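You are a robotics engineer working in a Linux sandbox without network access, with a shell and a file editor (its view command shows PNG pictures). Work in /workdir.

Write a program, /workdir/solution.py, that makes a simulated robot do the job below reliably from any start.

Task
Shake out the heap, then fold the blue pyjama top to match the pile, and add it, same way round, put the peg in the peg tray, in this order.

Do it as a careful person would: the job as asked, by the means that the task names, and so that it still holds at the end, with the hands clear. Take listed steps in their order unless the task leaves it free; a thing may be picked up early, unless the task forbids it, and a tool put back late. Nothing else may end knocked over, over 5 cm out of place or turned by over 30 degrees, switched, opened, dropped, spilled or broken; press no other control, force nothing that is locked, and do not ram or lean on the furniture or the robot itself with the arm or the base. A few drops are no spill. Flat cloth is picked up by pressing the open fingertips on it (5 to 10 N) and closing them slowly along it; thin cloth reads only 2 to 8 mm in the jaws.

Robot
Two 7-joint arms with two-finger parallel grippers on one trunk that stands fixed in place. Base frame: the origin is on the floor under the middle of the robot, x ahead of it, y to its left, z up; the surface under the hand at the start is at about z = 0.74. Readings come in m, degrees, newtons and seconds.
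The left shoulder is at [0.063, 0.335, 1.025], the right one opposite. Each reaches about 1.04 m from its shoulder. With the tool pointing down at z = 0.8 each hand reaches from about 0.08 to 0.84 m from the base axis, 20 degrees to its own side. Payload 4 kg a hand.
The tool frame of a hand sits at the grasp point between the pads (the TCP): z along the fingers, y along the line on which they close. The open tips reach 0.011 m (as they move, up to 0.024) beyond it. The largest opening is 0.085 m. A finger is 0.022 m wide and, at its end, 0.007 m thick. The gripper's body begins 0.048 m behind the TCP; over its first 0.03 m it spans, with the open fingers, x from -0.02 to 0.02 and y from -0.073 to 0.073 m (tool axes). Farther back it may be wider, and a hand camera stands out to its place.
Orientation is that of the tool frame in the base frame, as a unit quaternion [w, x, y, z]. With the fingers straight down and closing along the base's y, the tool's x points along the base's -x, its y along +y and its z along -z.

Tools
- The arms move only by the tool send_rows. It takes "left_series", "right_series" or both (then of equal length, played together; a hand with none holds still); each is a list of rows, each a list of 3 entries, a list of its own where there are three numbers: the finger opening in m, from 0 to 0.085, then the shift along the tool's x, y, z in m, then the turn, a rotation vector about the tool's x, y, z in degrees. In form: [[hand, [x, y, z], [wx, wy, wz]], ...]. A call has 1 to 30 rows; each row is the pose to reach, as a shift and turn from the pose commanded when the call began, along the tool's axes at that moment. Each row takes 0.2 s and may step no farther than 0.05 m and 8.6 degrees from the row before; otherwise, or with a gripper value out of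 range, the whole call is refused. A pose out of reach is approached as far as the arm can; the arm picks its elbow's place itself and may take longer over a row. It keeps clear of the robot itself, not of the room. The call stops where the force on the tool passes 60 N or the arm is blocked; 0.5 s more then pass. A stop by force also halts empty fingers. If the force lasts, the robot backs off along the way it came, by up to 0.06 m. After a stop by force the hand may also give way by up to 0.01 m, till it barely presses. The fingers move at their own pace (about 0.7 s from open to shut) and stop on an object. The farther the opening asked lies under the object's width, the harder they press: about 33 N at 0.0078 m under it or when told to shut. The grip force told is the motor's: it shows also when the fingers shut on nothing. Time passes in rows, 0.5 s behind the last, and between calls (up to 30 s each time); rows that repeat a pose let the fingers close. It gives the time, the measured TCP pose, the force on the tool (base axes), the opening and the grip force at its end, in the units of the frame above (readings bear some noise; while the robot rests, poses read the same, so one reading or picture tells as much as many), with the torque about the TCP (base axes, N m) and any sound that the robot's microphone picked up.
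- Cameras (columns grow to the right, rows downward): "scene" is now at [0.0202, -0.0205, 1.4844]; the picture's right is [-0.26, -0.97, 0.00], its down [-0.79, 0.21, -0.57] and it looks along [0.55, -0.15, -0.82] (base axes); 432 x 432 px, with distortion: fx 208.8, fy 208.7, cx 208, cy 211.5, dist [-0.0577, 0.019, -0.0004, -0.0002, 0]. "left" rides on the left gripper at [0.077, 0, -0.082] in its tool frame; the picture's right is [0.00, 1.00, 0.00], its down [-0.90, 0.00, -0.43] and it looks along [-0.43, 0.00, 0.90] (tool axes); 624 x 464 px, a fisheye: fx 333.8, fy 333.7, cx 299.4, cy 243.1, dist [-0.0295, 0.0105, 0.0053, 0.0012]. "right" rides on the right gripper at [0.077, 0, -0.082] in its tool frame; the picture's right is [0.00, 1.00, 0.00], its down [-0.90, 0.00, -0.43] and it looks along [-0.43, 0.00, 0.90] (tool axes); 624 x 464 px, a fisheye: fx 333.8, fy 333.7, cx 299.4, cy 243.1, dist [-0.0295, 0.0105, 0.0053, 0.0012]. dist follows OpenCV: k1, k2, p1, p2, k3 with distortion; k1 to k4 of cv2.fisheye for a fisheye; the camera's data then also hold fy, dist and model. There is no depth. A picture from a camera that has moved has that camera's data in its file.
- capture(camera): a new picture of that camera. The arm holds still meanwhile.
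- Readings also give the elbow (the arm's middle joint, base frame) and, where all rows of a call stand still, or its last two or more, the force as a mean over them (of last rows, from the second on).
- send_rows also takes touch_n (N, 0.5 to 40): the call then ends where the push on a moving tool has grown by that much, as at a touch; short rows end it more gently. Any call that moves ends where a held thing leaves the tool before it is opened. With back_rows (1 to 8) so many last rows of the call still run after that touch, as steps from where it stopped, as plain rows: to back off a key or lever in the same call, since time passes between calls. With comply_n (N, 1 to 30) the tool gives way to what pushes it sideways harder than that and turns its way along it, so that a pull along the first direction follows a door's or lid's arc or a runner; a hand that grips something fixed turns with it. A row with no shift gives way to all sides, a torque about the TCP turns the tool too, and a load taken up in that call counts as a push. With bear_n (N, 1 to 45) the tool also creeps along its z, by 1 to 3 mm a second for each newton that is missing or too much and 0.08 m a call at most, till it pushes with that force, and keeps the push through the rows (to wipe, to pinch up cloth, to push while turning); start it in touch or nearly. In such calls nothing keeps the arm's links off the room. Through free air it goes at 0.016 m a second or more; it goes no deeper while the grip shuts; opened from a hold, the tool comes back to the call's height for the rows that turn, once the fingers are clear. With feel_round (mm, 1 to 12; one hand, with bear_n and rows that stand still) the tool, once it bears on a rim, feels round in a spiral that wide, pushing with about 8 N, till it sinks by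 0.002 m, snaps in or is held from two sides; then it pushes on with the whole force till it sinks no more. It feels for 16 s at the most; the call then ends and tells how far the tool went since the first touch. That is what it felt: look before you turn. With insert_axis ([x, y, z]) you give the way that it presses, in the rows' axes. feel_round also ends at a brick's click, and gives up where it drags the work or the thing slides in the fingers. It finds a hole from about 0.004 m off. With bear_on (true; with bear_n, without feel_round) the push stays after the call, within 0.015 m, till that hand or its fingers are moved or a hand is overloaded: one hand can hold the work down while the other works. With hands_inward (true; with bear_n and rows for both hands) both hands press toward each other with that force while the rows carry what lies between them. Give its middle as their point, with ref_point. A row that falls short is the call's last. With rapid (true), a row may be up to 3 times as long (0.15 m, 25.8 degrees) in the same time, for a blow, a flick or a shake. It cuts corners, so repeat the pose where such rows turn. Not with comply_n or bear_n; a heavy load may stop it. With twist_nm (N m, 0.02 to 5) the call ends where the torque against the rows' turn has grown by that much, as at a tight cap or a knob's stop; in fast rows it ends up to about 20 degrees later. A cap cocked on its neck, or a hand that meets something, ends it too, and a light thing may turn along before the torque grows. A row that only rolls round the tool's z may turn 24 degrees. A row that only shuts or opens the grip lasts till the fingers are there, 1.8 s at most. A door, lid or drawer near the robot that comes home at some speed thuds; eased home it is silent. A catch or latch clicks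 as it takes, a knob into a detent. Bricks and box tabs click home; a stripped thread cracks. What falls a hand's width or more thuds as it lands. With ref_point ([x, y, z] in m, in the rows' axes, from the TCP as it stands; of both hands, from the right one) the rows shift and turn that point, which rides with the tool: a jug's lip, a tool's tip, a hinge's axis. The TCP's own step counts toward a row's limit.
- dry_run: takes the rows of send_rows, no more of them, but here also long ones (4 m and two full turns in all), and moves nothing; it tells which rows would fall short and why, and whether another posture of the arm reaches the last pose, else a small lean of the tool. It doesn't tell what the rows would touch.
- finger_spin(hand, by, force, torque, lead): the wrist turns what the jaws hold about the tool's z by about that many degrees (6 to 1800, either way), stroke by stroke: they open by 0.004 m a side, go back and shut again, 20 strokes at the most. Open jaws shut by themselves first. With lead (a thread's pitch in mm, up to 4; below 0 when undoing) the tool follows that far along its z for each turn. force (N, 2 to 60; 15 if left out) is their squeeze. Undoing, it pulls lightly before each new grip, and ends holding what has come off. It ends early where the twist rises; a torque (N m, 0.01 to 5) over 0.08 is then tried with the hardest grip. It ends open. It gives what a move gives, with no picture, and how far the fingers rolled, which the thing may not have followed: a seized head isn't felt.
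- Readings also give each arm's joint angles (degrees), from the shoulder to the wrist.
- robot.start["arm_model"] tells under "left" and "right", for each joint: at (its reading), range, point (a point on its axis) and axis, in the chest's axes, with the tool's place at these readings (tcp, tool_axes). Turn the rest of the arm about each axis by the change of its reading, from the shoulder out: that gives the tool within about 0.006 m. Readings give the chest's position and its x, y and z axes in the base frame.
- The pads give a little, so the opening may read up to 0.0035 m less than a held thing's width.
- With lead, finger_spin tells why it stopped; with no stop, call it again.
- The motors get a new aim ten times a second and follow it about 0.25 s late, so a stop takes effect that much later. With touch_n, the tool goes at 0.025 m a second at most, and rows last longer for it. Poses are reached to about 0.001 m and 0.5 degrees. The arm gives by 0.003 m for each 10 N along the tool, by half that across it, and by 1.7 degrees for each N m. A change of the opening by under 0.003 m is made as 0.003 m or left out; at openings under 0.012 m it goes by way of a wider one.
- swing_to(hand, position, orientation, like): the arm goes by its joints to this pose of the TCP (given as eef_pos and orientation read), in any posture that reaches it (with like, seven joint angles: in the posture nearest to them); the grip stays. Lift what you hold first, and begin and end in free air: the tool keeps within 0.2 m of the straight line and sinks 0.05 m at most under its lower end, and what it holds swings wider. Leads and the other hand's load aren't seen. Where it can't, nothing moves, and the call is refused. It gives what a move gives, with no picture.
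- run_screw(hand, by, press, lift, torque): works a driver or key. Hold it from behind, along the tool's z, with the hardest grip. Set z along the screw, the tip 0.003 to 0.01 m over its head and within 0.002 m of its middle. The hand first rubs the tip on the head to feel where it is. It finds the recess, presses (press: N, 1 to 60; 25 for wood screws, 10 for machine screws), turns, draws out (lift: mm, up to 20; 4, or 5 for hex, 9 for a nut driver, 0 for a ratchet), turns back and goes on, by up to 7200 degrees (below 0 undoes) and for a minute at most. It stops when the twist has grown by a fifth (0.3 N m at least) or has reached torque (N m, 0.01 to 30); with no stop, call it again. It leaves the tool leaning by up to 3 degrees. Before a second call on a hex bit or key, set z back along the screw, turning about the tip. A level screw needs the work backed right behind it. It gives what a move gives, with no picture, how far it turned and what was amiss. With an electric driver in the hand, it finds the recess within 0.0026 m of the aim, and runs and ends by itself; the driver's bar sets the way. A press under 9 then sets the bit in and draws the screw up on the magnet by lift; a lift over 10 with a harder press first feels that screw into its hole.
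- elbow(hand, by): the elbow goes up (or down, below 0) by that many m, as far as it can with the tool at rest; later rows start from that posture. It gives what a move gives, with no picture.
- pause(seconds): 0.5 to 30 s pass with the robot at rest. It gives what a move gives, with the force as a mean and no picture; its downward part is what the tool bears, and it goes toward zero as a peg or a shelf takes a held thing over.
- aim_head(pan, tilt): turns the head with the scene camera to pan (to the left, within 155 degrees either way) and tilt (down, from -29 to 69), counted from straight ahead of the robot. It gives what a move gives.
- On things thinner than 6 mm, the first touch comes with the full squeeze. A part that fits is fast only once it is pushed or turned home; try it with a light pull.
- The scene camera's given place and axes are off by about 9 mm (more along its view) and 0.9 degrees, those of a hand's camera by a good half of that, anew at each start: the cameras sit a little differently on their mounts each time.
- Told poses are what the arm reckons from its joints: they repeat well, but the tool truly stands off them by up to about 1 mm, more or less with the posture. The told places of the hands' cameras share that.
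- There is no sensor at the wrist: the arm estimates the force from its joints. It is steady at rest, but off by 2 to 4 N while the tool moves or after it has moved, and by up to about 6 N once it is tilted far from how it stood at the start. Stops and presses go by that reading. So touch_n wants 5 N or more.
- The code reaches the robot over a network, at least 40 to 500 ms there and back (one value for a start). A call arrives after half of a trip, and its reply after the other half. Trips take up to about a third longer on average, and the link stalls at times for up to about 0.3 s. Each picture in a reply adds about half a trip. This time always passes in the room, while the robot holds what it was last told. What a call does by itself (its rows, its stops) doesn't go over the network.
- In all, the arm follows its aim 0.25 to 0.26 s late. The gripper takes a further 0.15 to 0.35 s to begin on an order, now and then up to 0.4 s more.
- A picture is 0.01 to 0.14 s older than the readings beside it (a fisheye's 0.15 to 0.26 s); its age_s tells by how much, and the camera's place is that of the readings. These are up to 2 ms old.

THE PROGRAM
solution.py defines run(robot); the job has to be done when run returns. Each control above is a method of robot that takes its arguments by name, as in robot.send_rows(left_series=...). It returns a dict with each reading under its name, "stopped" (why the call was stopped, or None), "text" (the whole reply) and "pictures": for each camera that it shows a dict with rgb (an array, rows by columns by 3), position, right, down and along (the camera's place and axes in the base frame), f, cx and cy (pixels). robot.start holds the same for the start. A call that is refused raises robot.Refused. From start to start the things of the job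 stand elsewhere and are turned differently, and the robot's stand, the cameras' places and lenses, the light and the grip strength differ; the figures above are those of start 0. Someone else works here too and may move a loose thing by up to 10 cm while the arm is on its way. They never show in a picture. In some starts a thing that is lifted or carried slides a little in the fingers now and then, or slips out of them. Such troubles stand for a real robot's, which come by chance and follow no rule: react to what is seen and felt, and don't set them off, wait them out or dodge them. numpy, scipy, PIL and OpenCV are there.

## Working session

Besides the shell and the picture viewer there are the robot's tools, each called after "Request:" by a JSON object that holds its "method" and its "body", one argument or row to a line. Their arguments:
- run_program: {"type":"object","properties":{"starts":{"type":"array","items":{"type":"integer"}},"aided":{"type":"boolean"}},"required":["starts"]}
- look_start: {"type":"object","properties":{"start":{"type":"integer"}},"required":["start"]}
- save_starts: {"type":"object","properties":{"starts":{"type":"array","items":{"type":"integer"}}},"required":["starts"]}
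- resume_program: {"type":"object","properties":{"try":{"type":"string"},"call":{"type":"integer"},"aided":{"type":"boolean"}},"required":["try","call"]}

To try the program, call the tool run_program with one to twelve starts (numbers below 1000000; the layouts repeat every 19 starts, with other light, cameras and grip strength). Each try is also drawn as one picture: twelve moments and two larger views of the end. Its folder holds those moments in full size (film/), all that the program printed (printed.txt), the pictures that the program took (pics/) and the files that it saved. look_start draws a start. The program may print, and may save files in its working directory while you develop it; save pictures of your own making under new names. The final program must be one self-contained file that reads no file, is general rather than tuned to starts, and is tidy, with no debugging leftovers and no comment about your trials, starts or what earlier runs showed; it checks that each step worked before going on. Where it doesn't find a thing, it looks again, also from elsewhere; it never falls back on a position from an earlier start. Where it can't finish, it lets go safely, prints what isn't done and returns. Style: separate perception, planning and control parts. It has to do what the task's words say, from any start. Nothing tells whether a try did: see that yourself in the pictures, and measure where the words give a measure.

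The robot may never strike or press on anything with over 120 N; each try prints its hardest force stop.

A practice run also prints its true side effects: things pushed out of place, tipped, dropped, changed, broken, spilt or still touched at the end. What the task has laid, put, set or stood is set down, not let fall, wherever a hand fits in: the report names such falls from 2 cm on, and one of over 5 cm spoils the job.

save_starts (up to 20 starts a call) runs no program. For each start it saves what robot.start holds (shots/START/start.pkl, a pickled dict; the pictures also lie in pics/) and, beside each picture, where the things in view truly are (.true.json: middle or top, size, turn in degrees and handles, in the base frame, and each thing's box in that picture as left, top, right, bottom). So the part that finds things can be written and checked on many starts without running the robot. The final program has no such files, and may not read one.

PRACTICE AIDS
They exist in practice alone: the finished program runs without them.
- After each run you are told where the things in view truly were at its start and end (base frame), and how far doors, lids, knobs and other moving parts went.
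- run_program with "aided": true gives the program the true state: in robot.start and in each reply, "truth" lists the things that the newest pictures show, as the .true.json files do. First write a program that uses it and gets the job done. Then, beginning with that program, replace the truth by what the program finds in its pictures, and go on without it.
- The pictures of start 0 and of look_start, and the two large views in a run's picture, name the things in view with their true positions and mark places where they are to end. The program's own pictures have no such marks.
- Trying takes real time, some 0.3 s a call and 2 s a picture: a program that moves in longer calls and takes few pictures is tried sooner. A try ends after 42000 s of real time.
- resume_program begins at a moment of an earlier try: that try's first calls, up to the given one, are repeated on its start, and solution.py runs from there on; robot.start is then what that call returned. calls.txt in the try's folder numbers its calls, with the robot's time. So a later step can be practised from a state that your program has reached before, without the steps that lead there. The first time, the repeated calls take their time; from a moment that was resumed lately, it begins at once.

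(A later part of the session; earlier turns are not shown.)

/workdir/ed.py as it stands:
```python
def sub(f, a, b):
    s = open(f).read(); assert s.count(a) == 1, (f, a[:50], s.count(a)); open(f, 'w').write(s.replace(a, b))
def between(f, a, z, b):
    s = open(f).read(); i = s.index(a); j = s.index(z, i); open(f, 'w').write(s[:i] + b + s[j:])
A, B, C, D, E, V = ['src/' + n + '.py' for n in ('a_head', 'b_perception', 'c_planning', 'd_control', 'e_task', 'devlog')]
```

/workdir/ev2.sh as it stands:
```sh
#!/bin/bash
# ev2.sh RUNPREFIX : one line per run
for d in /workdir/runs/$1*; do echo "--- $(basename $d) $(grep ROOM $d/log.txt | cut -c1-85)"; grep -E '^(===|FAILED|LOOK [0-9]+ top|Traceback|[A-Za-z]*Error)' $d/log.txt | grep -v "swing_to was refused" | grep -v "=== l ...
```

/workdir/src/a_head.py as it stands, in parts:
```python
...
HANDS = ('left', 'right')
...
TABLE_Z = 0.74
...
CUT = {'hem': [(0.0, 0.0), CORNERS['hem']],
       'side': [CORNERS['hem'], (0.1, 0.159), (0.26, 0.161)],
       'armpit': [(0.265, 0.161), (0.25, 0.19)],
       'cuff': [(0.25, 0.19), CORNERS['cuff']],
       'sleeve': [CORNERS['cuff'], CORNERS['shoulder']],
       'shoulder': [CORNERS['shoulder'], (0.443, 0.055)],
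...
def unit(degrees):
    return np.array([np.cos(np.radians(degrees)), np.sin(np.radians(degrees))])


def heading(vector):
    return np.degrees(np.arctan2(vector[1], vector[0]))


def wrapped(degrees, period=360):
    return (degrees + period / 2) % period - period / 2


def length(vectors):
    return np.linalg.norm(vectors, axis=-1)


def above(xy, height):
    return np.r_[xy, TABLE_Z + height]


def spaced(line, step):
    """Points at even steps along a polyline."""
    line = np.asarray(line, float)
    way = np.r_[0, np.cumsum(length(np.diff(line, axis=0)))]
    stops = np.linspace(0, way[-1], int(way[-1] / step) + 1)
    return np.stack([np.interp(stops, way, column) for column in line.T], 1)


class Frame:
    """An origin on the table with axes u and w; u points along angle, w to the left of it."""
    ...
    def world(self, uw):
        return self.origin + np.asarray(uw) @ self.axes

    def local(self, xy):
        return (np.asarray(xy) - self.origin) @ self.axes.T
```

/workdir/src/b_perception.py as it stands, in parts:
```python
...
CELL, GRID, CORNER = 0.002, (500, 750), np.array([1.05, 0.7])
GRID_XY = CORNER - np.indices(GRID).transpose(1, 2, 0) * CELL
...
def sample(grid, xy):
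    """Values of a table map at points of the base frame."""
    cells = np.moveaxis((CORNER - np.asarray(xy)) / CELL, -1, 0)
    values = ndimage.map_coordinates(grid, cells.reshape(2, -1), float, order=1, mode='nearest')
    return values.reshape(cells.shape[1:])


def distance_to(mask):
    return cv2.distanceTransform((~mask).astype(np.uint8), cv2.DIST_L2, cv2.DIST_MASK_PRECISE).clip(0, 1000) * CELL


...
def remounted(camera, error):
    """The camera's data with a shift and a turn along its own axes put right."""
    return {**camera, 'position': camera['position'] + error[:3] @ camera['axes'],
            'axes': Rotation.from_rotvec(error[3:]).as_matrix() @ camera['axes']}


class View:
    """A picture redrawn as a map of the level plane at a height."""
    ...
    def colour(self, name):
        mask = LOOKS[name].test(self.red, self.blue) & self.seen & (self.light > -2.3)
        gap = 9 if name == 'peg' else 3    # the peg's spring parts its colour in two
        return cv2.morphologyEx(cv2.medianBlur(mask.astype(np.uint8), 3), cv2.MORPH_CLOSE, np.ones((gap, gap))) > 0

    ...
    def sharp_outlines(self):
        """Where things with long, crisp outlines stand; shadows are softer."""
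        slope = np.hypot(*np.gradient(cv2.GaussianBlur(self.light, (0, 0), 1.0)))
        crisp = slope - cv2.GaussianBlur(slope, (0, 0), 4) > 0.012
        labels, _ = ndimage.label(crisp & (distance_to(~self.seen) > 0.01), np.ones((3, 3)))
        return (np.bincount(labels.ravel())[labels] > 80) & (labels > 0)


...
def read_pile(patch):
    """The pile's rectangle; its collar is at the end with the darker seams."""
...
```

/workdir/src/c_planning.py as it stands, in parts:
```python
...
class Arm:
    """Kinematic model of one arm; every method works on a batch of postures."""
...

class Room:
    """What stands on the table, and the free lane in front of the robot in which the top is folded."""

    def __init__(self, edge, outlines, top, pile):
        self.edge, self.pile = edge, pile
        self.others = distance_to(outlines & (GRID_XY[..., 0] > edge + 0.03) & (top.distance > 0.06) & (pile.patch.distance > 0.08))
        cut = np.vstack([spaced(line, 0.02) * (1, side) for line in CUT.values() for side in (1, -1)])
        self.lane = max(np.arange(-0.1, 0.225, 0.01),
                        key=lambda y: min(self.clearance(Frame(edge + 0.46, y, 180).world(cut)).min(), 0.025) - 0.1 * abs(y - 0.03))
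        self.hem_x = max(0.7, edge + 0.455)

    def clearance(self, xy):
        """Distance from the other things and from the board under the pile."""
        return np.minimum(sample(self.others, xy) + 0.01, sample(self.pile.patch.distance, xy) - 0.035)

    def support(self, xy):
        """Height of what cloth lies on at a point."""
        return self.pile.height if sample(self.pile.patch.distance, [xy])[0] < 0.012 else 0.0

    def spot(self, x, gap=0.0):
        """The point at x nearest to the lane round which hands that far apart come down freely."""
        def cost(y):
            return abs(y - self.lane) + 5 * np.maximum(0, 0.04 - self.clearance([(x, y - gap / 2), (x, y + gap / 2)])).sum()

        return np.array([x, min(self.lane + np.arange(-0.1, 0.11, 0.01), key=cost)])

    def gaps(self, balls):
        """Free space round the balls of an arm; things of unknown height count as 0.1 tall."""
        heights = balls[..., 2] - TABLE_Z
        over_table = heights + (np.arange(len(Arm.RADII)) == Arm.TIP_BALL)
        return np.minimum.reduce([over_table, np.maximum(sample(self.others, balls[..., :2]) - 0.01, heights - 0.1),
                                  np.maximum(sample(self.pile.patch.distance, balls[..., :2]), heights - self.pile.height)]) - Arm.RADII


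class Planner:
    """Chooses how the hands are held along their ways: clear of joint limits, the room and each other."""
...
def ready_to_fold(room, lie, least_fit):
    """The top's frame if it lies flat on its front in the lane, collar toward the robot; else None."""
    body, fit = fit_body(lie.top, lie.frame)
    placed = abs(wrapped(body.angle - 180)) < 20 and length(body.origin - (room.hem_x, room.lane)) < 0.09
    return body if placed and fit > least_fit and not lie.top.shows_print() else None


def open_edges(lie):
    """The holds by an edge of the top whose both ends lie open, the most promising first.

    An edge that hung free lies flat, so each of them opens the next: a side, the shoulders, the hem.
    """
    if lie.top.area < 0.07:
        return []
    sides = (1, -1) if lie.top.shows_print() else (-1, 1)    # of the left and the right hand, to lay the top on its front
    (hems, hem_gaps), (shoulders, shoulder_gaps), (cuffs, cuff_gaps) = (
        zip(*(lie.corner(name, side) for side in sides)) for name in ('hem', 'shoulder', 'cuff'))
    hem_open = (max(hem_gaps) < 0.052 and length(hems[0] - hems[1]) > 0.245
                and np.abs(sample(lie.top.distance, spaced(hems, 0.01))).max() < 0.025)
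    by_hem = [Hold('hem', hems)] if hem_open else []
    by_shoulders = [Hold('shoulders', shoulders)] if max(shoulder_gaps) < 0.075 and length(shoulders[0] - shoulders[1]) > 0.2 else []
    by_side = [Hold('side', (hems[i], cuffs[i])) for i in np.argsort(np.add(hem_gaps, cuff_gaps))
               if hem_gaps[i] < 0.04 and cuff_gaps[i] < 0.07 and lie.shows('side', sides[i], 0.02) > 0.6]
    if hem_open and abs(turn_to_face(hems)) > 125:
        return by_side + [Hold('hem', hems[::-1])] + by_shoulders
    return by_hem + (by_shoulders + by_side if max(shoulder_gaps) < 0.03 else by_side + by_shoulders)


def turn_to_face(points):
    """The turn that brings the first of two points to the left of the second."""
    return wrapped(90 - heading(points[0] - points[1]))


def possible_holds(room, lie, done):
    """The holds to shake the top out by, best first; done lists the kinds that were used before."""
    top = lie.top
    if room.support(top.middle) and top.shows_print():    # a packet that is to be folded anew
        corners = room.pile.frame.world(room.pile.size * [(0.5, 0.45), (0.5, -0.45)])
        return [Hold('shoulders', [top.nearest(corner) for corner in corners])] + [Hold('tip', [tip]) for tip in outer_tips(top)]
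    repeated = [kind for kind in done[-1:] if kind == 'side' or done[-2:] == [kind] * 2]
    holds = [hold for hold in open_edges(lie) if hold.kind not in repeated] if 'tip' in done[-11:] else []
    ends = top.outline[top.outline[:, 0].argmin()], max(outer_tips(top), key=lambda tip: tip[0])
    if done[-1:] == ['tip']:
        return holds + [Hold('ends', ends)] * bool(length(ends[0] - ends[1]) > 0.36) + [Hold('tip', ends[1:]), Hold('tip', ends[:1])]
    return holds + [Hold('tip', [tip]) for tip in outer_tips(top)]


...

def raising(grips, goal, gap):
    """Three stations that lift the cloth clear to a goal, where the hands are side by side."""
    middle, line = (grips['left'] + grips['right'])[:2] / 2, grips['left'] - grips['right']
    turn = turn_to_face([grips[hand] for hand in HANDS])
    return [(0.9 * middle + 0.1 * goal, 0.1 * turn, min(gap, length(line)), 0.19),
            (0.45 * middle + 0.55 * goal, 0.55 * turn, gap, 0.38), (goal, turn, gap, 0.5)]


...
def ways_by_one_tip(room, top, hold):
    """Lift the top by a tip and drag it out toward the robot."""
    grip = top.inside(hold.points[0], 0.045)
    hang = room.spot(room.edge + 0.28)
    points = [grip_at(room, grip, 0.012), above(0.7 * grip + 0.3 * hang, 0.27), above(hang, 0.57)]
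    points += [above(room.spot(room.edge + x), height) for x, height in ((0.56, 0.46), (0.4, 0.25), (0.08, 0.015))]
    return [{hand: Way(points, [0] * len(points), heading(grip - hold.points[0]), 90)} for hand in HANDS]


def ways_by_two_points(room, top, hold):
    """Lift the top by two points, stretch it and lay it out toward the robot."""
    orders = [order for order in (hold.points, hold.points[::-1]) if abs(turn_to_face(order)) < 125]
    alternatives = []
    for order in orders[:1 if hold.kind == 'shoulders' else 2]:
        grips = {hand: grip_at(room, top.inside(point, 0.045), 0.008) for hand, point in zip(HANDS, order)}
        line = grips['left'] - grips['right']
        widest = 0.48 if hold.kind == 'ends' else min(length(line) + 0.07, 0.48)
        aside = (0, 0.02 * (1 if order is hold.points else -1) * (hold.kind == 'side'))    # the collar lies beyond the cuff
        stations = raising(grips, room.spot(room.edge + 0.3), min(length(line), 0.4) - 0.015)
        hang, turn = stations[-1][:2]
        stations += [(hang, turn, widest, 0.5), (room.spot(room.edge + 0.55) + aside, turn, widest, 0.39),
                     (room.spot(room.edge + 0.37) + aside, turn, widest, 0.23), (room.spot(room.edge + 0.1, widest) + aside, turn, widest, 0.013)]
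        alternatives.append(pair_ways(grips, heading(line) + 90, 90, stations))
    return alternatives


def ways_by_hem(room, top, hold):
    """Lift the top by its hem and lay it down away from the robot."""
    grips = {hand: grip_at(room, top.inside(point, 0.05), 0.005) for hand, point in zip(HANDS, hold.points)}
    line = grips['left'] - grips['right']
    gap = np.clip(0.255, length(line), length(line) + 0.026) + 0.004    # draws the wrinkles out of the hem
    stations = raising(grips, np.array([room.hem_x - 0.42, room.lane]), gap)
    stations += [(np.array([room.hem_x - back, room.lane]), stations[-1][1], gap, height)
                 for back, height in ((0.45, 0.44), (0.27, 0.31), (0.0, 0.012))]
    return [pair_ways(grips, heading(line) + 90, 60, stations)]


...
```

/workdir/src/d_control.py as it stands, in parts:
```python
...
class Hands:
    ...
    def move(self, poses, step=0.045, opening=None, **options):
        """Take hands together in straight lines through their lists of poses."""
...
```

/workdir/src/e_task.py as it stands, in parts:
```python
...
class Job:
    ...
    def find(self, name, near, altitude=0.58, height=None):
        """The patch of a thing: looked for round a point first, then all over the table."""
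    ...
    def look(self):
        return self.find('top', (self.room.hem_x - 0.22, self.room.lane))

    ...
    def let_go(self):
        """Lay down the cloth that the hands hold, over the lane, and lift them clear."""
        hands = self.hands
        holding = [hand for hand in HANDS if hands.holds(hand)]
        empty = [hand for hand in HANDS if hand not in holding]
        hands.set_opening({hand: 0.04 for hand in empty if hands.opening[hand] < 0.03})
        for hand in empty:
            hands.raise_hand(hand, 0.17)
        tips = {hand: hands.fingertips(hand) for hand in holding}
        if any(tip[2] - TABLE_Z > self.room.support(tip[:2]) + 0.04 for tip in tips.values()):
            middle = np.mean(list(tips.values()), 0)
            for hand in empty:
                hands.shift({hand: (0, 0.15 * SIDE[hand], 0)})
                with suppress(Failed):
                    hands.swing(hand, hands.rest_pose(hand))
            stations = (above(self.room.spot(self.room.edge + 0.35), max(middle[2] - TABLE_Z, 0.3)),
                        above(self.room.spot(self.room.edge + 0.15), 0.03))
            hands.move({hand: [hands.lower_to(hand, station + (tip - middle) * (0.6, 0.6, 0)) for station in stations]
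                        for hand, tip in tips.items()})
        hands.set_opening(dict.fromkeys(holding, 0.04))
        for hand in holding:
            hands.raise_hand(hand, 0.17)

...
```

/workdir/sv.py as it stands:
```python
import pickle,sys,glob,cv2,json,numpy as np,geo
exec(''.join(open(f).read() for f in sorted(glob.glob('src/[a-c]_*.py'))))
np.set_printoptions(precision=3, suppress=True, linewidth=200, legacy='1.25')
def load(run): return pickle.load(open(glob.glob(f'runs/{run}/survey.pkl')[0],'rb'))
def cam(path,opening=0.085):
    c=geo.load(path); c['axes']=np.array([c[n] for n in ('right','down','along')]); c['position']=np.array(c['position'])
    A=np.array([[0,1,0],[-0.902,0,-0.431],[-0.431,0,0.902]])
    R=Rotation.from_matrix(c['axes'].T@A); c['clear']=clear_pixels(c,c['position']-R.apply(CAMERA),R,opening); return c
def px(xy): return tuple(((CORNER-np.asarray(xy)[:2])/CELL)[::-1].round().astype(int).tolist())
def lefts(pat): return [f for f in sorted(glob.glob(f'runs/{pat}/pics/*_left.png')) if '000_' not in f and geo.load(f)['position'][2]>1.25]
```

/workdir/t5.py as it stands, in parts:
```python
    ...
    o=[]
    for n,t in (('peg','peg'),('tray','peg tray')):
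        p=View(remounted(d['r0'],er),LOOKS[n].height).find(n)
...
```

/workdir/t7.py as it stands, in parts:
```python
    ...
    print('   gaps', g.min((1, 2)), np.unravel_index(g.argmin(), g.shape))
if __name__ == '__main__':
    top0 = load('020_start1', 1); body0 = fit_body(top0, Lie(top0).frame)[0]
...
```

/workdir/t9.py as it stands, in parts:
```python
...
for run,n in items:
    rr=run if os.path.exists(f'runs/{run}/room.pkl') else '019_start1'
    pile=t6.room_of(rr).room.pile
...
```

View /workdir/view/a.png

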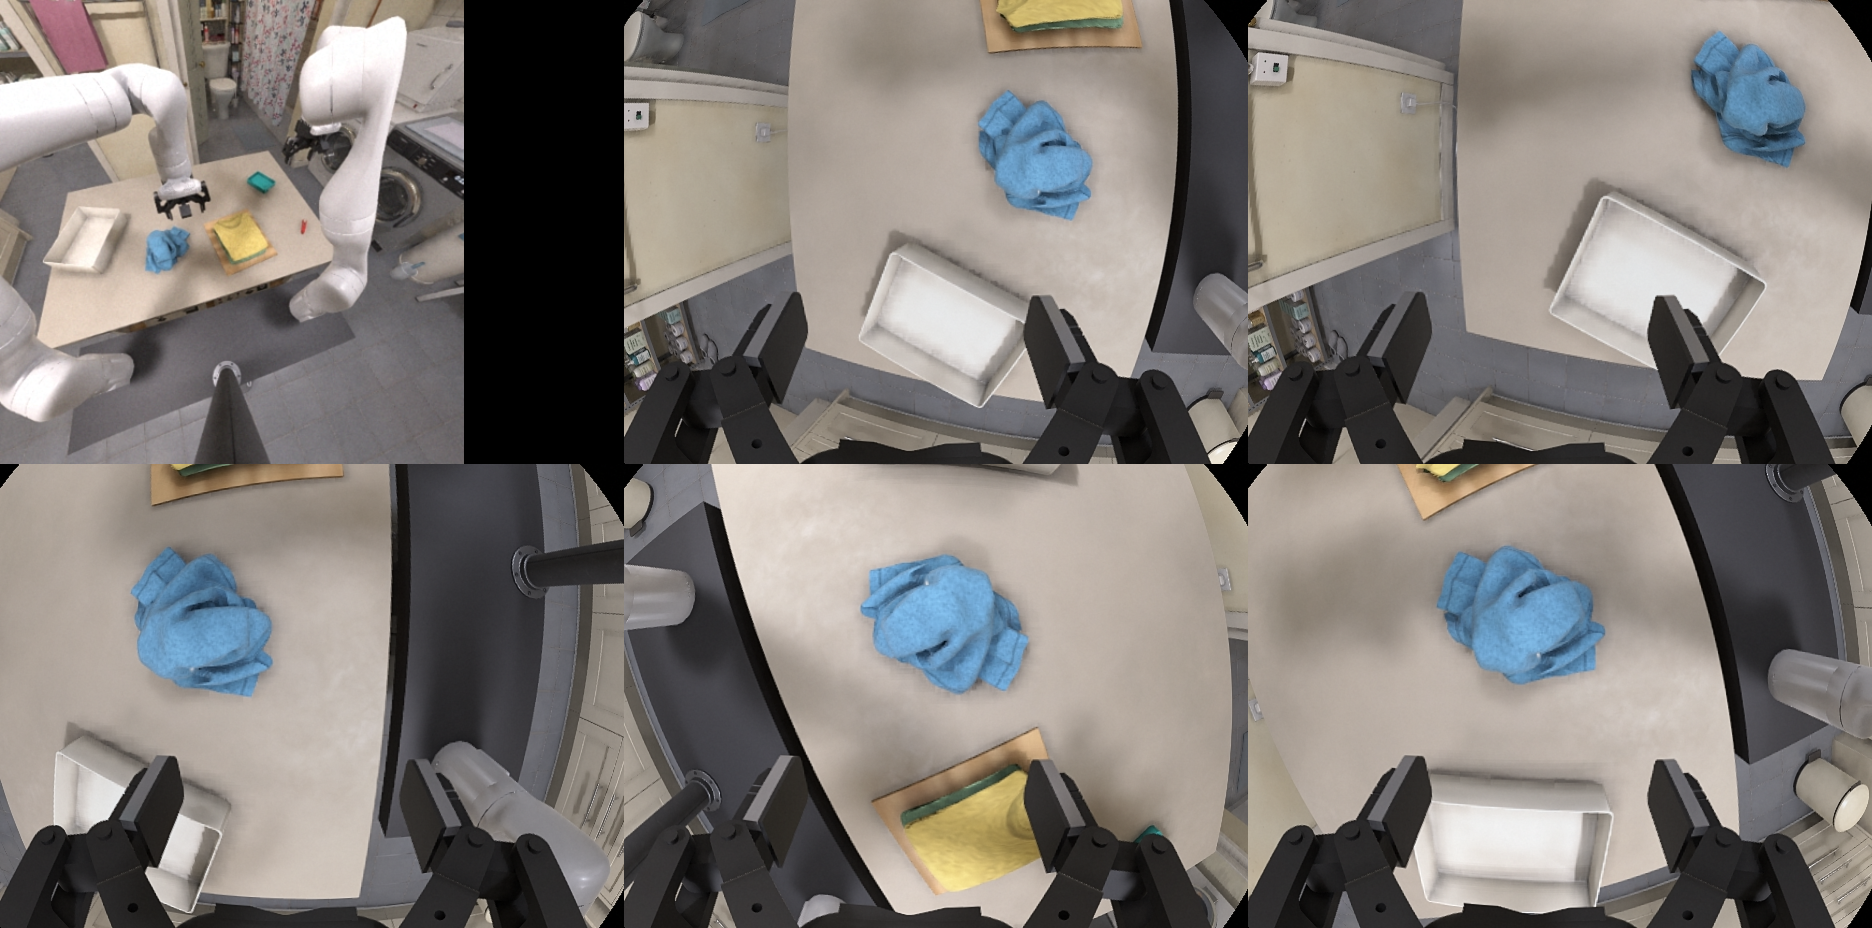

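```bash
cd /workdir && for d in runs/027* runs/025*; do echo "$(basename $d) $(grep ROOM $d/log.txt | cut -c1-45)"; grep -E '^(===|   fit|LOOK)' $d/log.txt | grep -B2 '=== fold' | grep -E 'fit|LOOK' | paste - - | cut -c1-140; done; ./ev2.sh 027
```

```text
027_start38 ROOM edge 0.192 lane 0.070 hem_x 0.700 pile [
LOOK 10 top mid [0.516 0.087] area 0.1272 whole True rect [0.429 0.386] 179.4 print False	   fit [0.722 0.084] 179.7 fit 0.73
027_start40 ROOM edge 0.191 lane 0.160 hem_x 0.700 pile [
027_start41 ROOM edge 0.191 lane 0.130 hem_x 0.700 pile [
LOOK 9 top mid [0.443 0.141] area 0.1350 whole True rect [0.441 0.431] 91.3 print False	   fit [0.654 0.148] 181.0 fit 1.00
027_start44 ROOM edge 0.240 lane 0.110 hem_x 0.700 pile [
LOOK 13 top mid [0.482 0.11 ] area 0.1390 whole True rect [0.437 0.416] 179.3 print False	   fit [0.696 0.109] 177.1 fit 1.00
LOOK 17 top mid [0.494 0.096] area 0.1389 whole True rect [0.458 0.432] 91.9 print False	   fit [0.704 0.083] 175.3 fit 1.00
LOOK 30 top mid [0.516 0.101] area 0.1341 whole True rect [0.429 0.4  ] 0.5 print False	   fit [0.724 0.111] -177.4 fit 1.00
027_start45 ROOM edge 0.190 lane 0.120 hem_x 0.700 pile [
LOOK 10 top mid [0.437 0.126] area 0.1364 whole True rect [0.456 0.417] 80.7 print False	   fit [0.645 0.125] -178.9 fit 0.72
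027_start46 ROOM edge 0.240 lane 0.140 hem_x 0.700 pile [
LOOK 9 top mid [0.509 0.131] area 0.1347 whole True rect [0.435 0.376] 2.4 print False	   fit [0.721 0.141] -176.1 fit 0.94
027_start47 ROOM edge 0.191 lane 0.150 hem_x 0.700 pile [
027_start48 ROOM edge 0.241 lane 0.130 hem_x 0.700 pile [
LOOK 10 top mid [0.511 0.131] area 0.1369 whole True rect [0.429 0.423] 1.7 print False	   fit [0.719 0.129] 178.6 fit 1.00
027_start50 ROOM edge 0.191 lane 0.160 hem_x 0.700 pile [
LOOK 10 top mid [0.438 0.183] area 0.1296 whole True rect [0.436 0.428] 74.5 print False	   fit [0.638 0.127] 163.1 fit 0.79
LOOK 23 top mid [0.441 0.154] area 0.1363 whole True rect [0.458 0.422] 90.0 print False	   fit [0.65  0.166] -177.4 fit 1.00
027_start51 ROOM edge 0.192 lane 0.090 hem_x 0.700 pile [
LOOK 11 top mid [0.516 0.101] area 0.1309 whole True rect [0.419 0.388] 2.1 print False	   fit [0.718 0.094] 177.8 fit 0.94
025_start24 ROOM edge 0.238 lane 0.200 hem_x 0.700 pile [
LOOK 14 top mid [0.489 0.202] area 0.1418 whole False rect [0.496 0.422] 91.0 print False	   fit [0.701 0.214] -177.0 fit 1.00
025_start30 ROOM edge 0.237 lane 0.220 hem_x 0.700 pile [
LOOK 12 top mid [0.515 0.201] area 0.1390 whole True rect [0.431 0.417] 1.1 print False	   fit [0.726 0.215] -176.7 fit 1.00
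LOOK 13 top mid [0.518 0.196] area 0.1407 whole True rect [0.436 0.42 ] 2.0 print False	   fit [0.731 0.209] -177.2 fit 1.00
025_start34 ROOM edge 0.291 lane 0.060 hem_x 0.746 pile [
LOOK 11 top mid [0.563 0.059] area 0.1325 whole True rect [0.419 0.398] 2.1 print False	   fit [0.767 0.064] -178.7 fit 0.94
025_start42 ROOM edge 0.189 lane 0.040 hem_x 0.700 pile [
LOOK 12 top mid [0.435 0.031] area 0.1386 whole True rect [0.462 0.427] 80.5 print False	   fit [0.645 0.036] -179.0 fit 0.95
LOOK 13 top mid [0.438 0.026] area 0.1400 whole True rect [0.453 0.433] 80.7 print False	   fit [0.65  0.027] 180.3 fit 0.95
--- 027_start38 ROOM edge 0.192 lane 0.070 hem_x 0.700 pile [ 0.373 -0.326] 3.8 [0.225 0.185] 0.048 e
survey@0 3 4 5 tip@86 6 ends@121 7 shoulders@174 8 side@236 9 hem@296 10 fold@346 11 12 13 add_to_pile@524 15 move_peg@597 
--- 027_start40 ROOM edge 0.191 lane 0.160 hem_x 0.700 pile [ 0.411 -0.208] 9.1 [0.225 0.185] 0.049 e
survey@0 3 4 5 tip@90 6 ends@133 7 side@202 8 <the arms cannot reach there> shoulders@265 9 side@329 10 shoulders@395 11 <the arms cannot reach there> side@466 12 shoulders@535 13 side@603 14 shoulders@676 15 side@748 16 <the arms cannot reach there> shoulders@817 17 tip@887 18 ends@926 <the top never lay flat> 
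--- 027_start41 ROOM edge 0.191 lane 0.130 hem_x 0.700 pile [ 0.413 -0.244] 11.3 [0.222 0.185] 0.051 
survey@0 3 4 5 tip@84 6 ends@129 7 side@193 8 shoulders@248 9 fold@309 10 11 12 add_to_pile@480 14 move_peg@548 <the fingers missed the peg> move_peg@580 
--- 027_start44 ROOM edge 0.240 lane 0.110 hem_x 0.700 pile [ 0.448 -0.288] -14.0 [0.227 0.188] 0.055
survey@0 3 4 5 tip@84 6 ends@129 7 side@197 8 tip@248 9 ends@290 10 hem@355 11 side@414 12 shoulders@470 13 fold@532 14 <a hand was stopped on its way down to the cloth> 15 side@622 16 shoulders@671 17 fold@742 18 19 20 add_to_pile@902 22 <the packet does not lie neatly on the pile> 23 shoulders@999 <the left hand lost its hold> 24 tip@1114 25 ends@1150 26 shoulders@1219 27 side@1282 28 shoulders@1348 29 hem@1407 30 fold@1462 31 32 33 add_to_pile@1631 35 <the packet does not lie neatly on the pile> 
--- 027_start45 ROOM edge 0.190 lane 0.120 hem_x 0.700 pile [ 0.421 -0.273] -4.6 [0.223 0.185] 0.049 
survey@0 3 4 5 tip@83 6 ends@126 7 shoulders@182 8 side@235 9 shoulders@289 10 fold@356 11 12 13 add_to_pile@514 15 move_peg@585 
--- 027_start46 ROOM edge 0.240 lane 0.140 hem_x 0.700 pile [ 0.482 -0.245] 2.9 [0.226 0.188] 0.046 e
survey@0 3 4 5 tip@87 6 ends@134 7 side@187 8 hem@250 9 fold@312 10 11 12 add_to_pile@480 14 move_peg@568 
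--- 027_start47 ROOM edge 0.191 lane 0.150 hem_x 0.700 pile [ 0.371 -0.247] -10.6 [0.224 0.187] 0.046
survey@0 3 4 5 tip@84 6 ends@120 7 <the arms cannot reach there> side@173 <the left hand lost its hold> 8 tip@236 9 ends@266 10 tip@325 11 tip@362 12 tip@406 13 ends@444 14 <the arms cannot reach there> side@500 15 shoulders@565 16 tip@632 17 ends@669 <the right hand lost its hold> 18 tip@722 <the top never lay flat> 
--- 027_start48 ROOM edge 0.241 lane 0.130 hem_x 0.700 pile [ 0.478 -0.233] 25.2 [0.225 0.186] 0.048 
survey@0 3 4 5 tip@84 6 ends@116 7 side@176 8 shoulders@238 9 hem@305 10 fold@362 11 12 13 add_to_pile@518 15 move_peg@585 
--- 027_start50 ROOM edge 0.191 lane 0.160 hem_x 0.700 pile [ 0.388 -0.208] 11.4 [0.224 0.186] 0.051 
survey@0 3 4 5 tip@85 6 ends@116 7 shoulders@177 8 side@224 9 shoulders@277 10 fold@340 11 12 13 add_to_pile@504 15 16 <the packet does not lie neatly on the pile> 17 shoulders@638 18 side@708 19 hem@767 20 side@812 21 hem@872 22 shoulders@927 23 fold@991 24 <a hand was stopped on its way down to the cloth> 
--- 027_start51 ROOM edge 0.192 lane 0.090 hem_x 0.700 pile [ 0.415 -0.276] 16.1 [0.223 0.185] 0.053 
survey@0 3 4 5 tip@90 6 ends@125 7 shoulders@182 8 side@243 9 shoulders@299 10 hem@361 11 fold@411 12 13 14 add_to_pile@595 16 move_peg@664 
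```

```bash
cd /workdir && python3 - <<'EOF'
from ed import *
between(C, "class Room:", "    def support(self, xy):", '''class Room:
    """What stands on the table, and the free lane in which the top is folded; its u runs from the table's edge away from the robot."""

    def __init__(self, edge, outlines, pile):
        def merit(lane):
            laid = [lane.world((hem, 0) - cut) for hem in (0.46, self.depth + 0.03)]
            return min(self.clearance(laid).min(), 0.03) - 0.1 * abs(lane.world((0.25, 0))[1] - 0.03) - 0.0005 * abs(lane.angle)

        self.pile = pile
        self.others = distance_to(outlines & (GRID_XY[..., 0] > edge + 0.1) & (pile.patch.distance > 0.14))
        self.depth = max(0.7 - edge, 0.455)    # how far up the lane the hem is laid
        cut = np.vstack([spaced(line, 0.02) * (1, side) for line in CUT.values() for side in (1, -1)])
        self.lane = max((Frame(edge + 0.1 * abs(unit(angle)[1]), y, angle)
                         for y, angle in product(np.arange(-0.1, 0.285, 0.01), range(-24, 25, 2))), key=merit)

    def clearance(self, xy):
        """Distance from the board under the pile, and from the other things less the gripper's girth."""
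        return np.minimum(sample(self.others, xy) - 0.04, sample(self.pile.patch.distance, xy) - 0.035)

''')
between(C, "    def spot(self, x, gap=0.0):", "    def gaps(self, balls):", '''    def spot(self, u, gap=0.0):
        """The point at u nearest to the lane's middle round which hands that far apart come down freely."""
        def cost(w):
            return abs(w) + 5 * np.maximum(0, 0.04 - self.clearance(self.lane.world([(u, w - gap / 2), (u, w + gap / 2)]))).sum()

        return self.lane.world((u, min(np.arange(-0.1, 0.11, 0.01), key=cost)))

    def turn_to_face(self, points):
        """The turn that sets two points across the lane, the first on the left."""
        return wrapped(self.lane.angle + 90 - heading(points[0] - points[1]))

''')
sub(C, "    placed = abs(wrapped(body.angle - 180)) < 20 and length(body.origin - (room.hem_x, room.lane)) < 0.09",
       "    placed = abs(wrapped(body.angle - room.lane.angle - 180)) < 20 and length(room.lane.local(body.origin) - (room.depth, 0)) < 0.09")
sub(C, "def open_edges(lie):", "def open_edges(room, lie):")
sub(C, "abs(turn_to_face(hems)) > 125", "abs(room.turn_to_face(hems)) > 125")
between(C, "def turn_to_face(points):\n    \"\"\"The turn that brings", "def possible_holds", "")
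sub(C, "open_edges(lie) if hold", "open_edges(room, lie) if hold")
sub(C, "def raising(grips, goal, gap):", "def raising(room, grips, goal, gap):")
sub(C, "    turn = turn_to_face([grips", "    turn = room.turn_to_face([grips")
sub(C, "hang = room.spot(room.edge + 0.28)", "hang = room.spot(0.28)")
sub(C, "above(room.spot(room.edge + x), height) for x, height in", "above(room.spot(u), height) for u, height in")
sub(C, "if abs(turn_to_face(order)) < 125]", "if abs(room.turn_to_face(order)) < 125]")
between(C, "        aside = (0, 0.02", "        alternatives.append(", '''        aside = 0.02 * room.lane.axes[1] * (1 if order is hold.points else -1) * (hold.kind == 'side')    # the collar lies beyond the cuff
        stations = raising(room, grips, room.spot(0.3), min(length(line), 0.4) - 0.015)
        hang, turn = stations[-1][:2]
        stations += [(hang, turn, widest, 0.5), (room.spot(0.55) + aside, turn, widest, 0.39),
                     (room.spot(0.37) + aside, turn, widest, 0.23), (room.spot(0.1, widest) + aside, turn, widest, 0.013)]
''')
between(C, "    stations = raising(grips, np.array([room.hem_x - 0.42", "                 for back, height", '''    stations = raising(room, grips, room.lane.world((room.depth - 0.42, 0)), gap)
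    stations += [(room.lane.world((room.depth - back, 0)), stations[-1][1], gap, height)
''')
sub(E, "(self.room.hem_x - 0.22, self.room.lane))", "self.room.lane.world((self.room.depth - 0.22, 0)))")
between(E, "            stations = (above(self.room.spot(self.room.edge + 0.35)", "            hands.move({hand: [hands.lower_to", '''            stations = above(self.room.spot(0.35), max(middle[2] - TABLE_Z, 0.3)), above(self.room.spot(0.15), 0.03)
''')
EOF
grep -n "room.edge\|hem_x\|self.edge" src/[a-f]_*.py; cat geo.py | head -30; cat runs/027_start40/calls.txt | head -30
```

```text
import numpy as np, cv2, json, pickle
def project(cam,P):
    P=np.asarray(P,float); d=P-np.asarray(cam['position'])
    x=d@np.asarray(cam['right']); y=d@np.asarray(cam['down']); z=d@np.asarray(cam['along'])
    k=cam['dist']
    if cam['model']=='fisheye':
        r=np.hypot(x,y)+1e-12; th=np.arctan2(r,z)
        td=th*(1+k[0]*th**2+k[1]*th**4+k[2]*th**6+k[3]*th**8)
        u=x/r*td; v=y/r*td
    else:
        z=np.maximum(z,1e-3)
        a=x/z;b=y/z;r2=a*a+b*b
        g=1+k[0]*r2+k[1]*r2**2+k[4]*r2**3
        u=a*g+2*k[2]*a*b+k[3]*(r2+2*a*a); v=b*g+k[2]*(r2+2*b*b)+2*k[3]*a*b
    return np.stack([cam['f']*u+cam['cx'],cam['fy']*v+cam['cy']],-1)
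def ortho(cam,z,x0,x1,y0,y1,res=0.001,rgb=None):
    xs=x1-res*np.arange(round((x1-x0)/res)); ys=y1-res*np.arange(round((y1-y0)/res))
    X,Y=np.meshgrid(xs,ys,indexing='ij')
    uv=project(cam,np.stack([X,Y,X*0+z],-1)).astype(np.float32)
    return cv2.remap(cam['rgb'] if rgb is None else rgb,uv[...,0],uv[...,1],cv2.INTER_LINEAR)
def load(p):
    p=p.replace('.png','')
    c=json.load(open(p+'.json')); c['rgb']=cv2.imread(p+'.png')[...,::-1].copy(); return c
def start(i): return pickle.load(open(f'/workdir/shots/{i}/start.pkl','rb'))
def truth(i):
    d={}
    for c in ['scene','left','right']:
        for t in json.load(open(f'/workdir/shots/{i}/pics/000_{c}.true.json'))['things']:
            if 'centre' in t: d[t['name']]=t
    return d
1 4.2 s swing_to
2 17.9 s swing_to
3 18.2 s capture
4 20.9 s swing_to
5 21.1 s capture
6 23.5 s swing_to
7 23.7 s capture
8 34.7 s swing_to
9 34.9 s capture
10 47.1 s swing_to
11 47.4 s capture
12 50.1 s swing_to
13 50.4 s capture
14 52.8 s swing_to
15 56.0 s swing_to
16 56.2 s capture
17 58.9 s swing_to
18 59.1 s capture
19 63.1 s swing_to
20 63.4 s capture
21 73.9 s swing_to
22 74.1 s capture
23 85.8 s swing_to
24 86.0 s capture
25 88.4 s swing_to
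26 88.7 s capture
27 90.2 s swing_to
28 90.5 s capture
29 93.0 s send_rows
30 100.7 s swing_to
```

```bash
cd /workdir && python3 - <<'EOF'
from ed import *
between(B, "    def sharp_outlines(self):", "class Patch:", '''    def sharp_outlines(self):
        """The long, crisp outlines of things other than the top; shadows are softer."""
        slope = np.hypot(*np.gradient(cv2.GaussianBlur(self.light, (0, 0), 1.0)))
        crisp = slope - cv2.GaussianBlur(slope, (0, 0), 4) > 0.012
        crisp &= (distance_to(~self.seen) > 0.01) & (distance_to(self.colour('top')) > 0.06)
        _, labels, boxes, _ = cv2.connectedComponentsWithStats(crisp.astype(np.uint8))
        return crisp & (length(boxes[:, 2:4]) * CELL > 0.07)[labels]


''')
EOF
cat > t12.py <<'EOF'
"""rooms: mapped outlines and lanes per layout"""
from sv import *
import os,re
def truth(layout):
    T={}
    for f in glob.glob(f'shots/{layout}/pics/*.true.json'):
        j=json.load(open(f))
        for v in j.values():
            if isinstance(v,list):
                for t in v:
                    if 'centre' in t: T[t['name']]=t
    return T
def box(t):
    f=Frame(*t['centre'][:2],t['yaw']); s=np.array(t['size'][:2])/2
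    return f.world(s*[(1,1),(1,-1),(-1,-1),(-1,1),(1,1)])
RUNS={}
for d in sorted(glob.glob('runs/*/room.pkl')):
    run=d.split('/')[1]
    if int(run[:3])>=19: RUNS[int(run.split('start')[1])%19]=run
def fresh_room(run, h=0.08, which=(0,3)):
    r=pickle.load(open(f'runs/{run}/room.pkl','rb'))
    fs=[f for f in sorted(glob.glob(f'runs/{run}/pics/*_left.png')) if '000_' not in f]
    cs=[cam(f) for f in fs[:9]]
    i=[k for k,c in enumerate(cs) if abs(c['position'][2]-1.29)<0.012][0]
    cs=[remounted(c,r['mount']['left']) for c in cs[i:i+4]]
    pile=read_pile(View(r['pilecam'], r['pileh']).find('pile'))
    room=Room(r['edge'],np.any([View(cs[k],h).sharp_outlines() for k in which],0),pile); room.edge=r['edge']
    return Planner({h: Arm(r['start'], h) for h in HANDS}, room)
if __name__=='__main__':
  ims=[]
  cut = np.vstack([spaced(line, 0.01) * (1, side) for line in CUT.values() for side in (1, -1)])
  for L in sorted(RUNS):
    T=truth(L); im=np.full((*GRID,3),255,np.uint8)
    room=fresh_room(RUNS[L]).room; im[room.others<0.001]=(0,0,0)
    cv2.line(im,px((room.edge,0.7)),px((room.edge,-0.7)),(0,150,0),1)
    cl=[]
    for hem,col in ((0.46,(255,0,0)),(room.depth+0.03,(255,160,0))):
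        P=room.lane.world((hem,0)-cut); cl.append((sample(room.others,P).min(),sample(room.pile.patch.distance,P).min(),P[:,0].min()-room.edge))
        for p in P: cv2.circle(im,px(p),2,col,-1)
    for n in ('linen board','peg tray'):
        if n in T: cv2.polylines(im,[np.array([px(p) for p in box(T[n])])],False,(0,0,255),2)
    print(L,RUNS.get(L),room.lane.origin,room.lane.angle,np.array(cl).ravel())
    cv2.putText(im,str(L),(30,130),0,1.5,(255,0,0),3); ims.append(cv2.resize(im[80:460],None,fx=0.5,fy=0.5,interpolation=cv2.INTER_AREA))
  while len(ims)%4: ims.append(ims[0]*0)
  cv2.imwrite('view/a.png',np.vstack([np.hstack(ims[i:i+4]) for i in range(0,len(ims),4)]))
EOF
time python3 t12.py
```

```text
0 027_start38 [0.199 0.03 ] 4 [0.064 0.036 0.02  0.042 0.036 0.098]Traceback (most recent call last):
  File "/workdir/t12.py", line 34, in <module>
    room=fresh_room(RUNS[L]).room; im[room.others<0.001]=(0,0,0)
         ~~~~~~~~~~^^^^^^^^^
  File "/workdir/t12.py", line 24, in fresh_room
    i=[k for k,c in enumerate(cs) if abs(c['position'][2]-1.29)<0.012][0]
      ~~~~~~~~~~~~~~~~~~~~~~~~~~~~~~~~~~~~~~~~~~~~~~~~~~~~~~~~~~~~~~~~^^^
IndexError: list index out of range

real	0m0.616s
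user	0m0.719s
sys	0m0.091s
```

View /workdir/view/a.png

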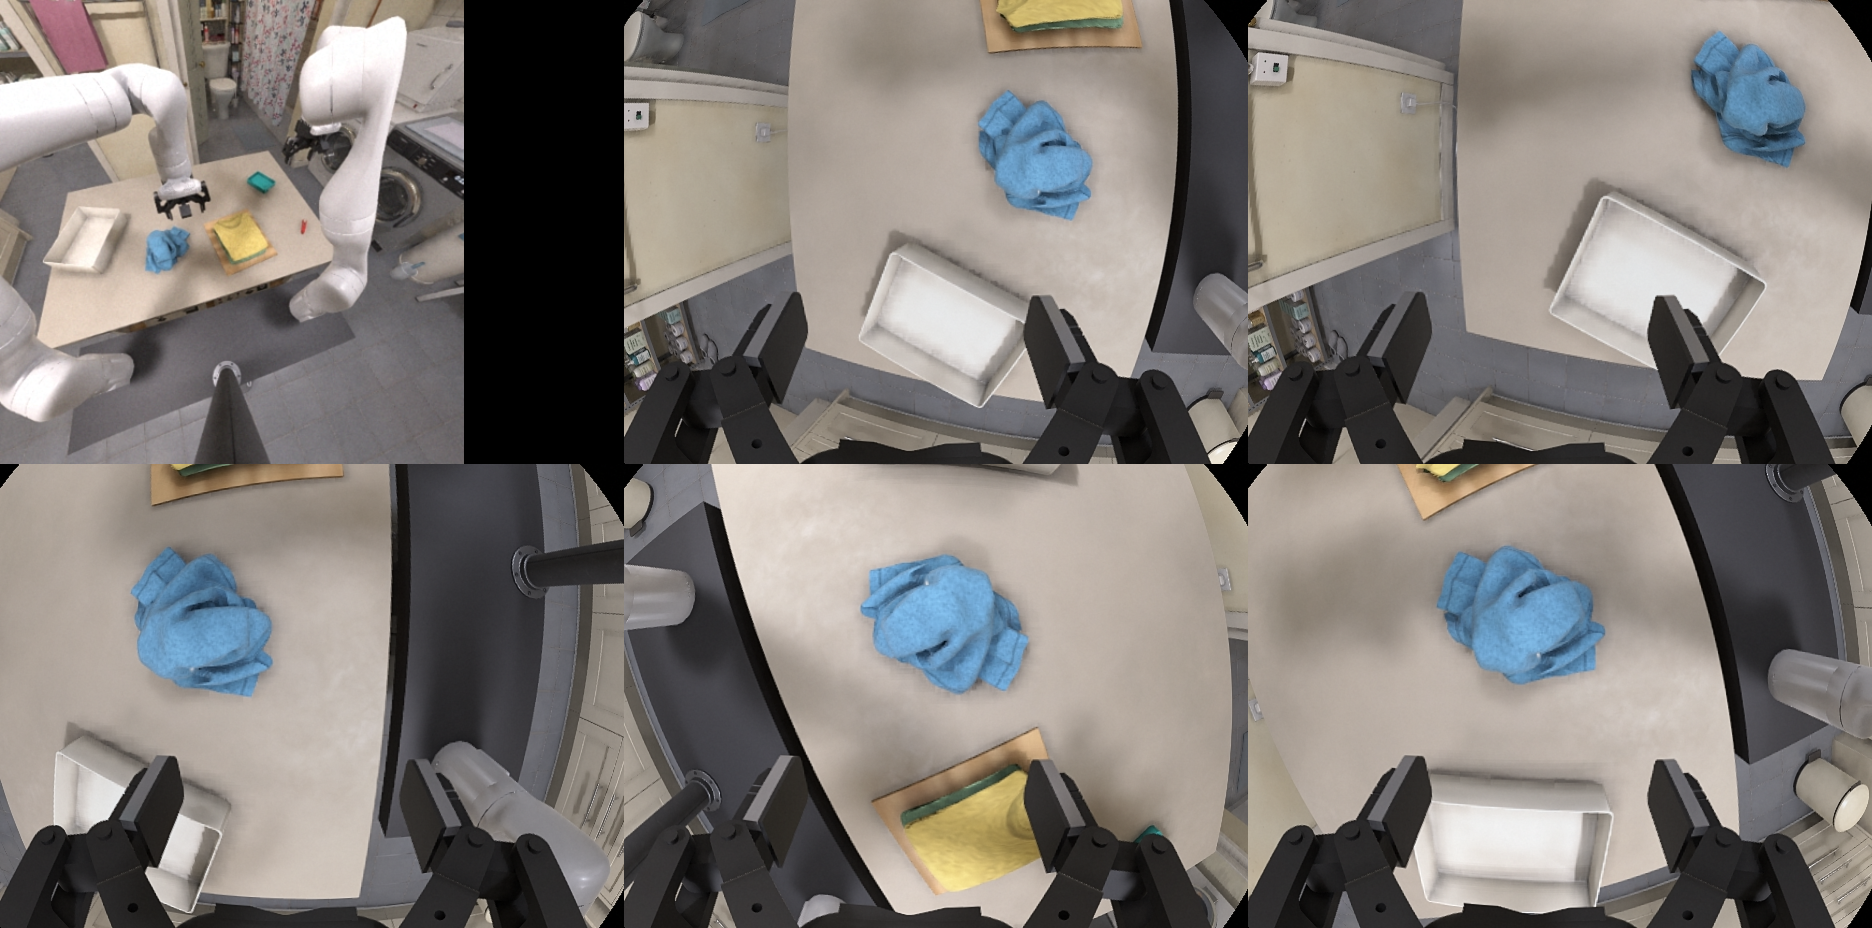

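```bash
cd /workdir && for d in runs/019* runs/025* runs/027*; do echo $d $(ls $d/pics/*_left.png | head -8 | xargs -n1 basename | tr '\n' ' '); done; python3 -c "
import geo,glob
for f in sorted(glob.glob('runs/019_start1/pics/*_left.png'))[:9]: print(f,geo.load(f)['position'])"
```

```text
runs/019_start1
runs/019_start4
runs/019_start5
runs/025_start24 000_left.png 023_left.png 025_left.png 027_left.png 030_left.png 033_left.png 036_left.png 038_left.png
runs/025_start30 000_left.png 023_left.png 025_left.png 027_left.png 031_left.png 034_left.png 036_left.png 038_left.png
runs/025_start34 000_left.png 021_left.png 024_left.png 026_left.png 029_left.png 032_left.png 034_left.png 036_left.png
runs/025_start42 000_left.png 021_left.png 024_left.png 026_left.png 029_left.png 032_left.png 034_left.png 037_left.png
runs/027_start38 000_left.png 021_left.png 023_left.png 026_left.png 029_left.png 032_left.png 034_left.png 036_left.png
runs/027_start40 000_left.png 021_left.png 024_left.png 026_left.png 029_left.png 032_left.png 034_left.png 036_left.png
runs/027_start41 000_left.png 021_left.png 023_left.png 026_left.png 029_left.png 032_left.png 034_left.png 036_left.png
runs/027_start44 000_left.png 020_left.png 022_left.png 025_left.png 028_left.png 031_left.png 033_left.png 035_left.png
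runs/027_start45 000_left.png 020_left.png 022_left.png 025_left.png 028_left.png 031_left.png 033_left.png 035_left.png
runs/027_start46 000_left.png 021_left.png 024_left.png 026_left.png 029_left.png 032_left.png 034_left.png 036_left.png
runs/027_start47 000_left.png 020_left.png 022_left.png 024_left.png 027_left.png 030_left.png 032_left.png 034_left.png
runs/027_start48 000_left.png 020_left.png 023_left.png 025_left.png 028_left.png 031_left.png 033_left.png 035_left.png
runs/027_start50 000_left.png 021_left.png 024_left.png 026_left.png 029_left.png 032_left.png 034_left.png 036_left.png
runs/027_start51 000_left.png 022_left.png 025_left.png 027_left.png 030_left.png 033_left.png 035_left.png 037_left.pngls: cannot access 'runs/019_start1/pics/*_left.png': No such file or directory
basename: missing operand
Try 'basename --help' for more information.
ls: cannot access 'runs/019_start4/pics/*_left.png': No such file or directory
basename: missing operand
Try 'basename --help' for more information.
ls: cannot access 'runs/019_start5/pics/*_left.png': No such file or directory
basename: missing operand
Try 'basename --help' for more information.
```

```bash
cd /workdir && sed -i 's/if int(run\[:3\])>=19:/if glob.glob(f"runs\/{run}\/pics\/*_left.png"):/' t12.py && time python3 t12.py
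```

```text
0 027_start38 [0.199 0.03 ] 4 [0.064 0.036 0.02  0.042 0.036 0.098]
2 027_start40 [0.191 0.12 ] 0 [ 0.     0.012  0.017  0.    -0.004  0.096]
3 027_start41 [0.198 0.1  ] -4 [0.013 0.027 0.02  0.    0.001 0.099]
4 025_start42 [0.189 0.03 ] 0 [0.    0.038 0.017 0.    0.04  0.098]
5 025_start24 [0.238 0.2  ] 0 [0.056 0.06  0.017 0.055 0.047 0.049]
6 027_start44 [0.25 0.09] -6 [0.024 0.025 0.022 0.023 0.018 0.052]
7 027_start45 [0.19 0.07] 0 [0.046 0.015 0.017 0.011 0.012 0.097]
8 027_start46 [0.244 0.11 ] -2 [0.031 0.035 0.019 0.031 0.026 0.048]
9 027_start47 [0.194 0.1  ] -2 [0.007 0.005 0.019 0.006 0.013 0.098]
10 027_start48 [0.244 0.1  ] -2 [0.032 0.038 0.019 0.029 0.023 0.048]
11 025_start30 [ 0.247 -0.1  ] -6 [0.255 0.024 0.022 0.222 0.019 0.055]
12 027_start50 [0.191 0.13 ] 0 [0.003 0.02  0.017 0.    0.002 0.096]
13 027_start51 [0.192 0.08 ] 0 [0.052 0.05  0.017 0.031 0.025 0.095]
15 025_start34 [0.291 0.04 ] 0 [0.047 0.042 0.017 0.033 0.032 0.042]
real	0m3.622s
user	0m3.563s
sys	0m0.385s
```

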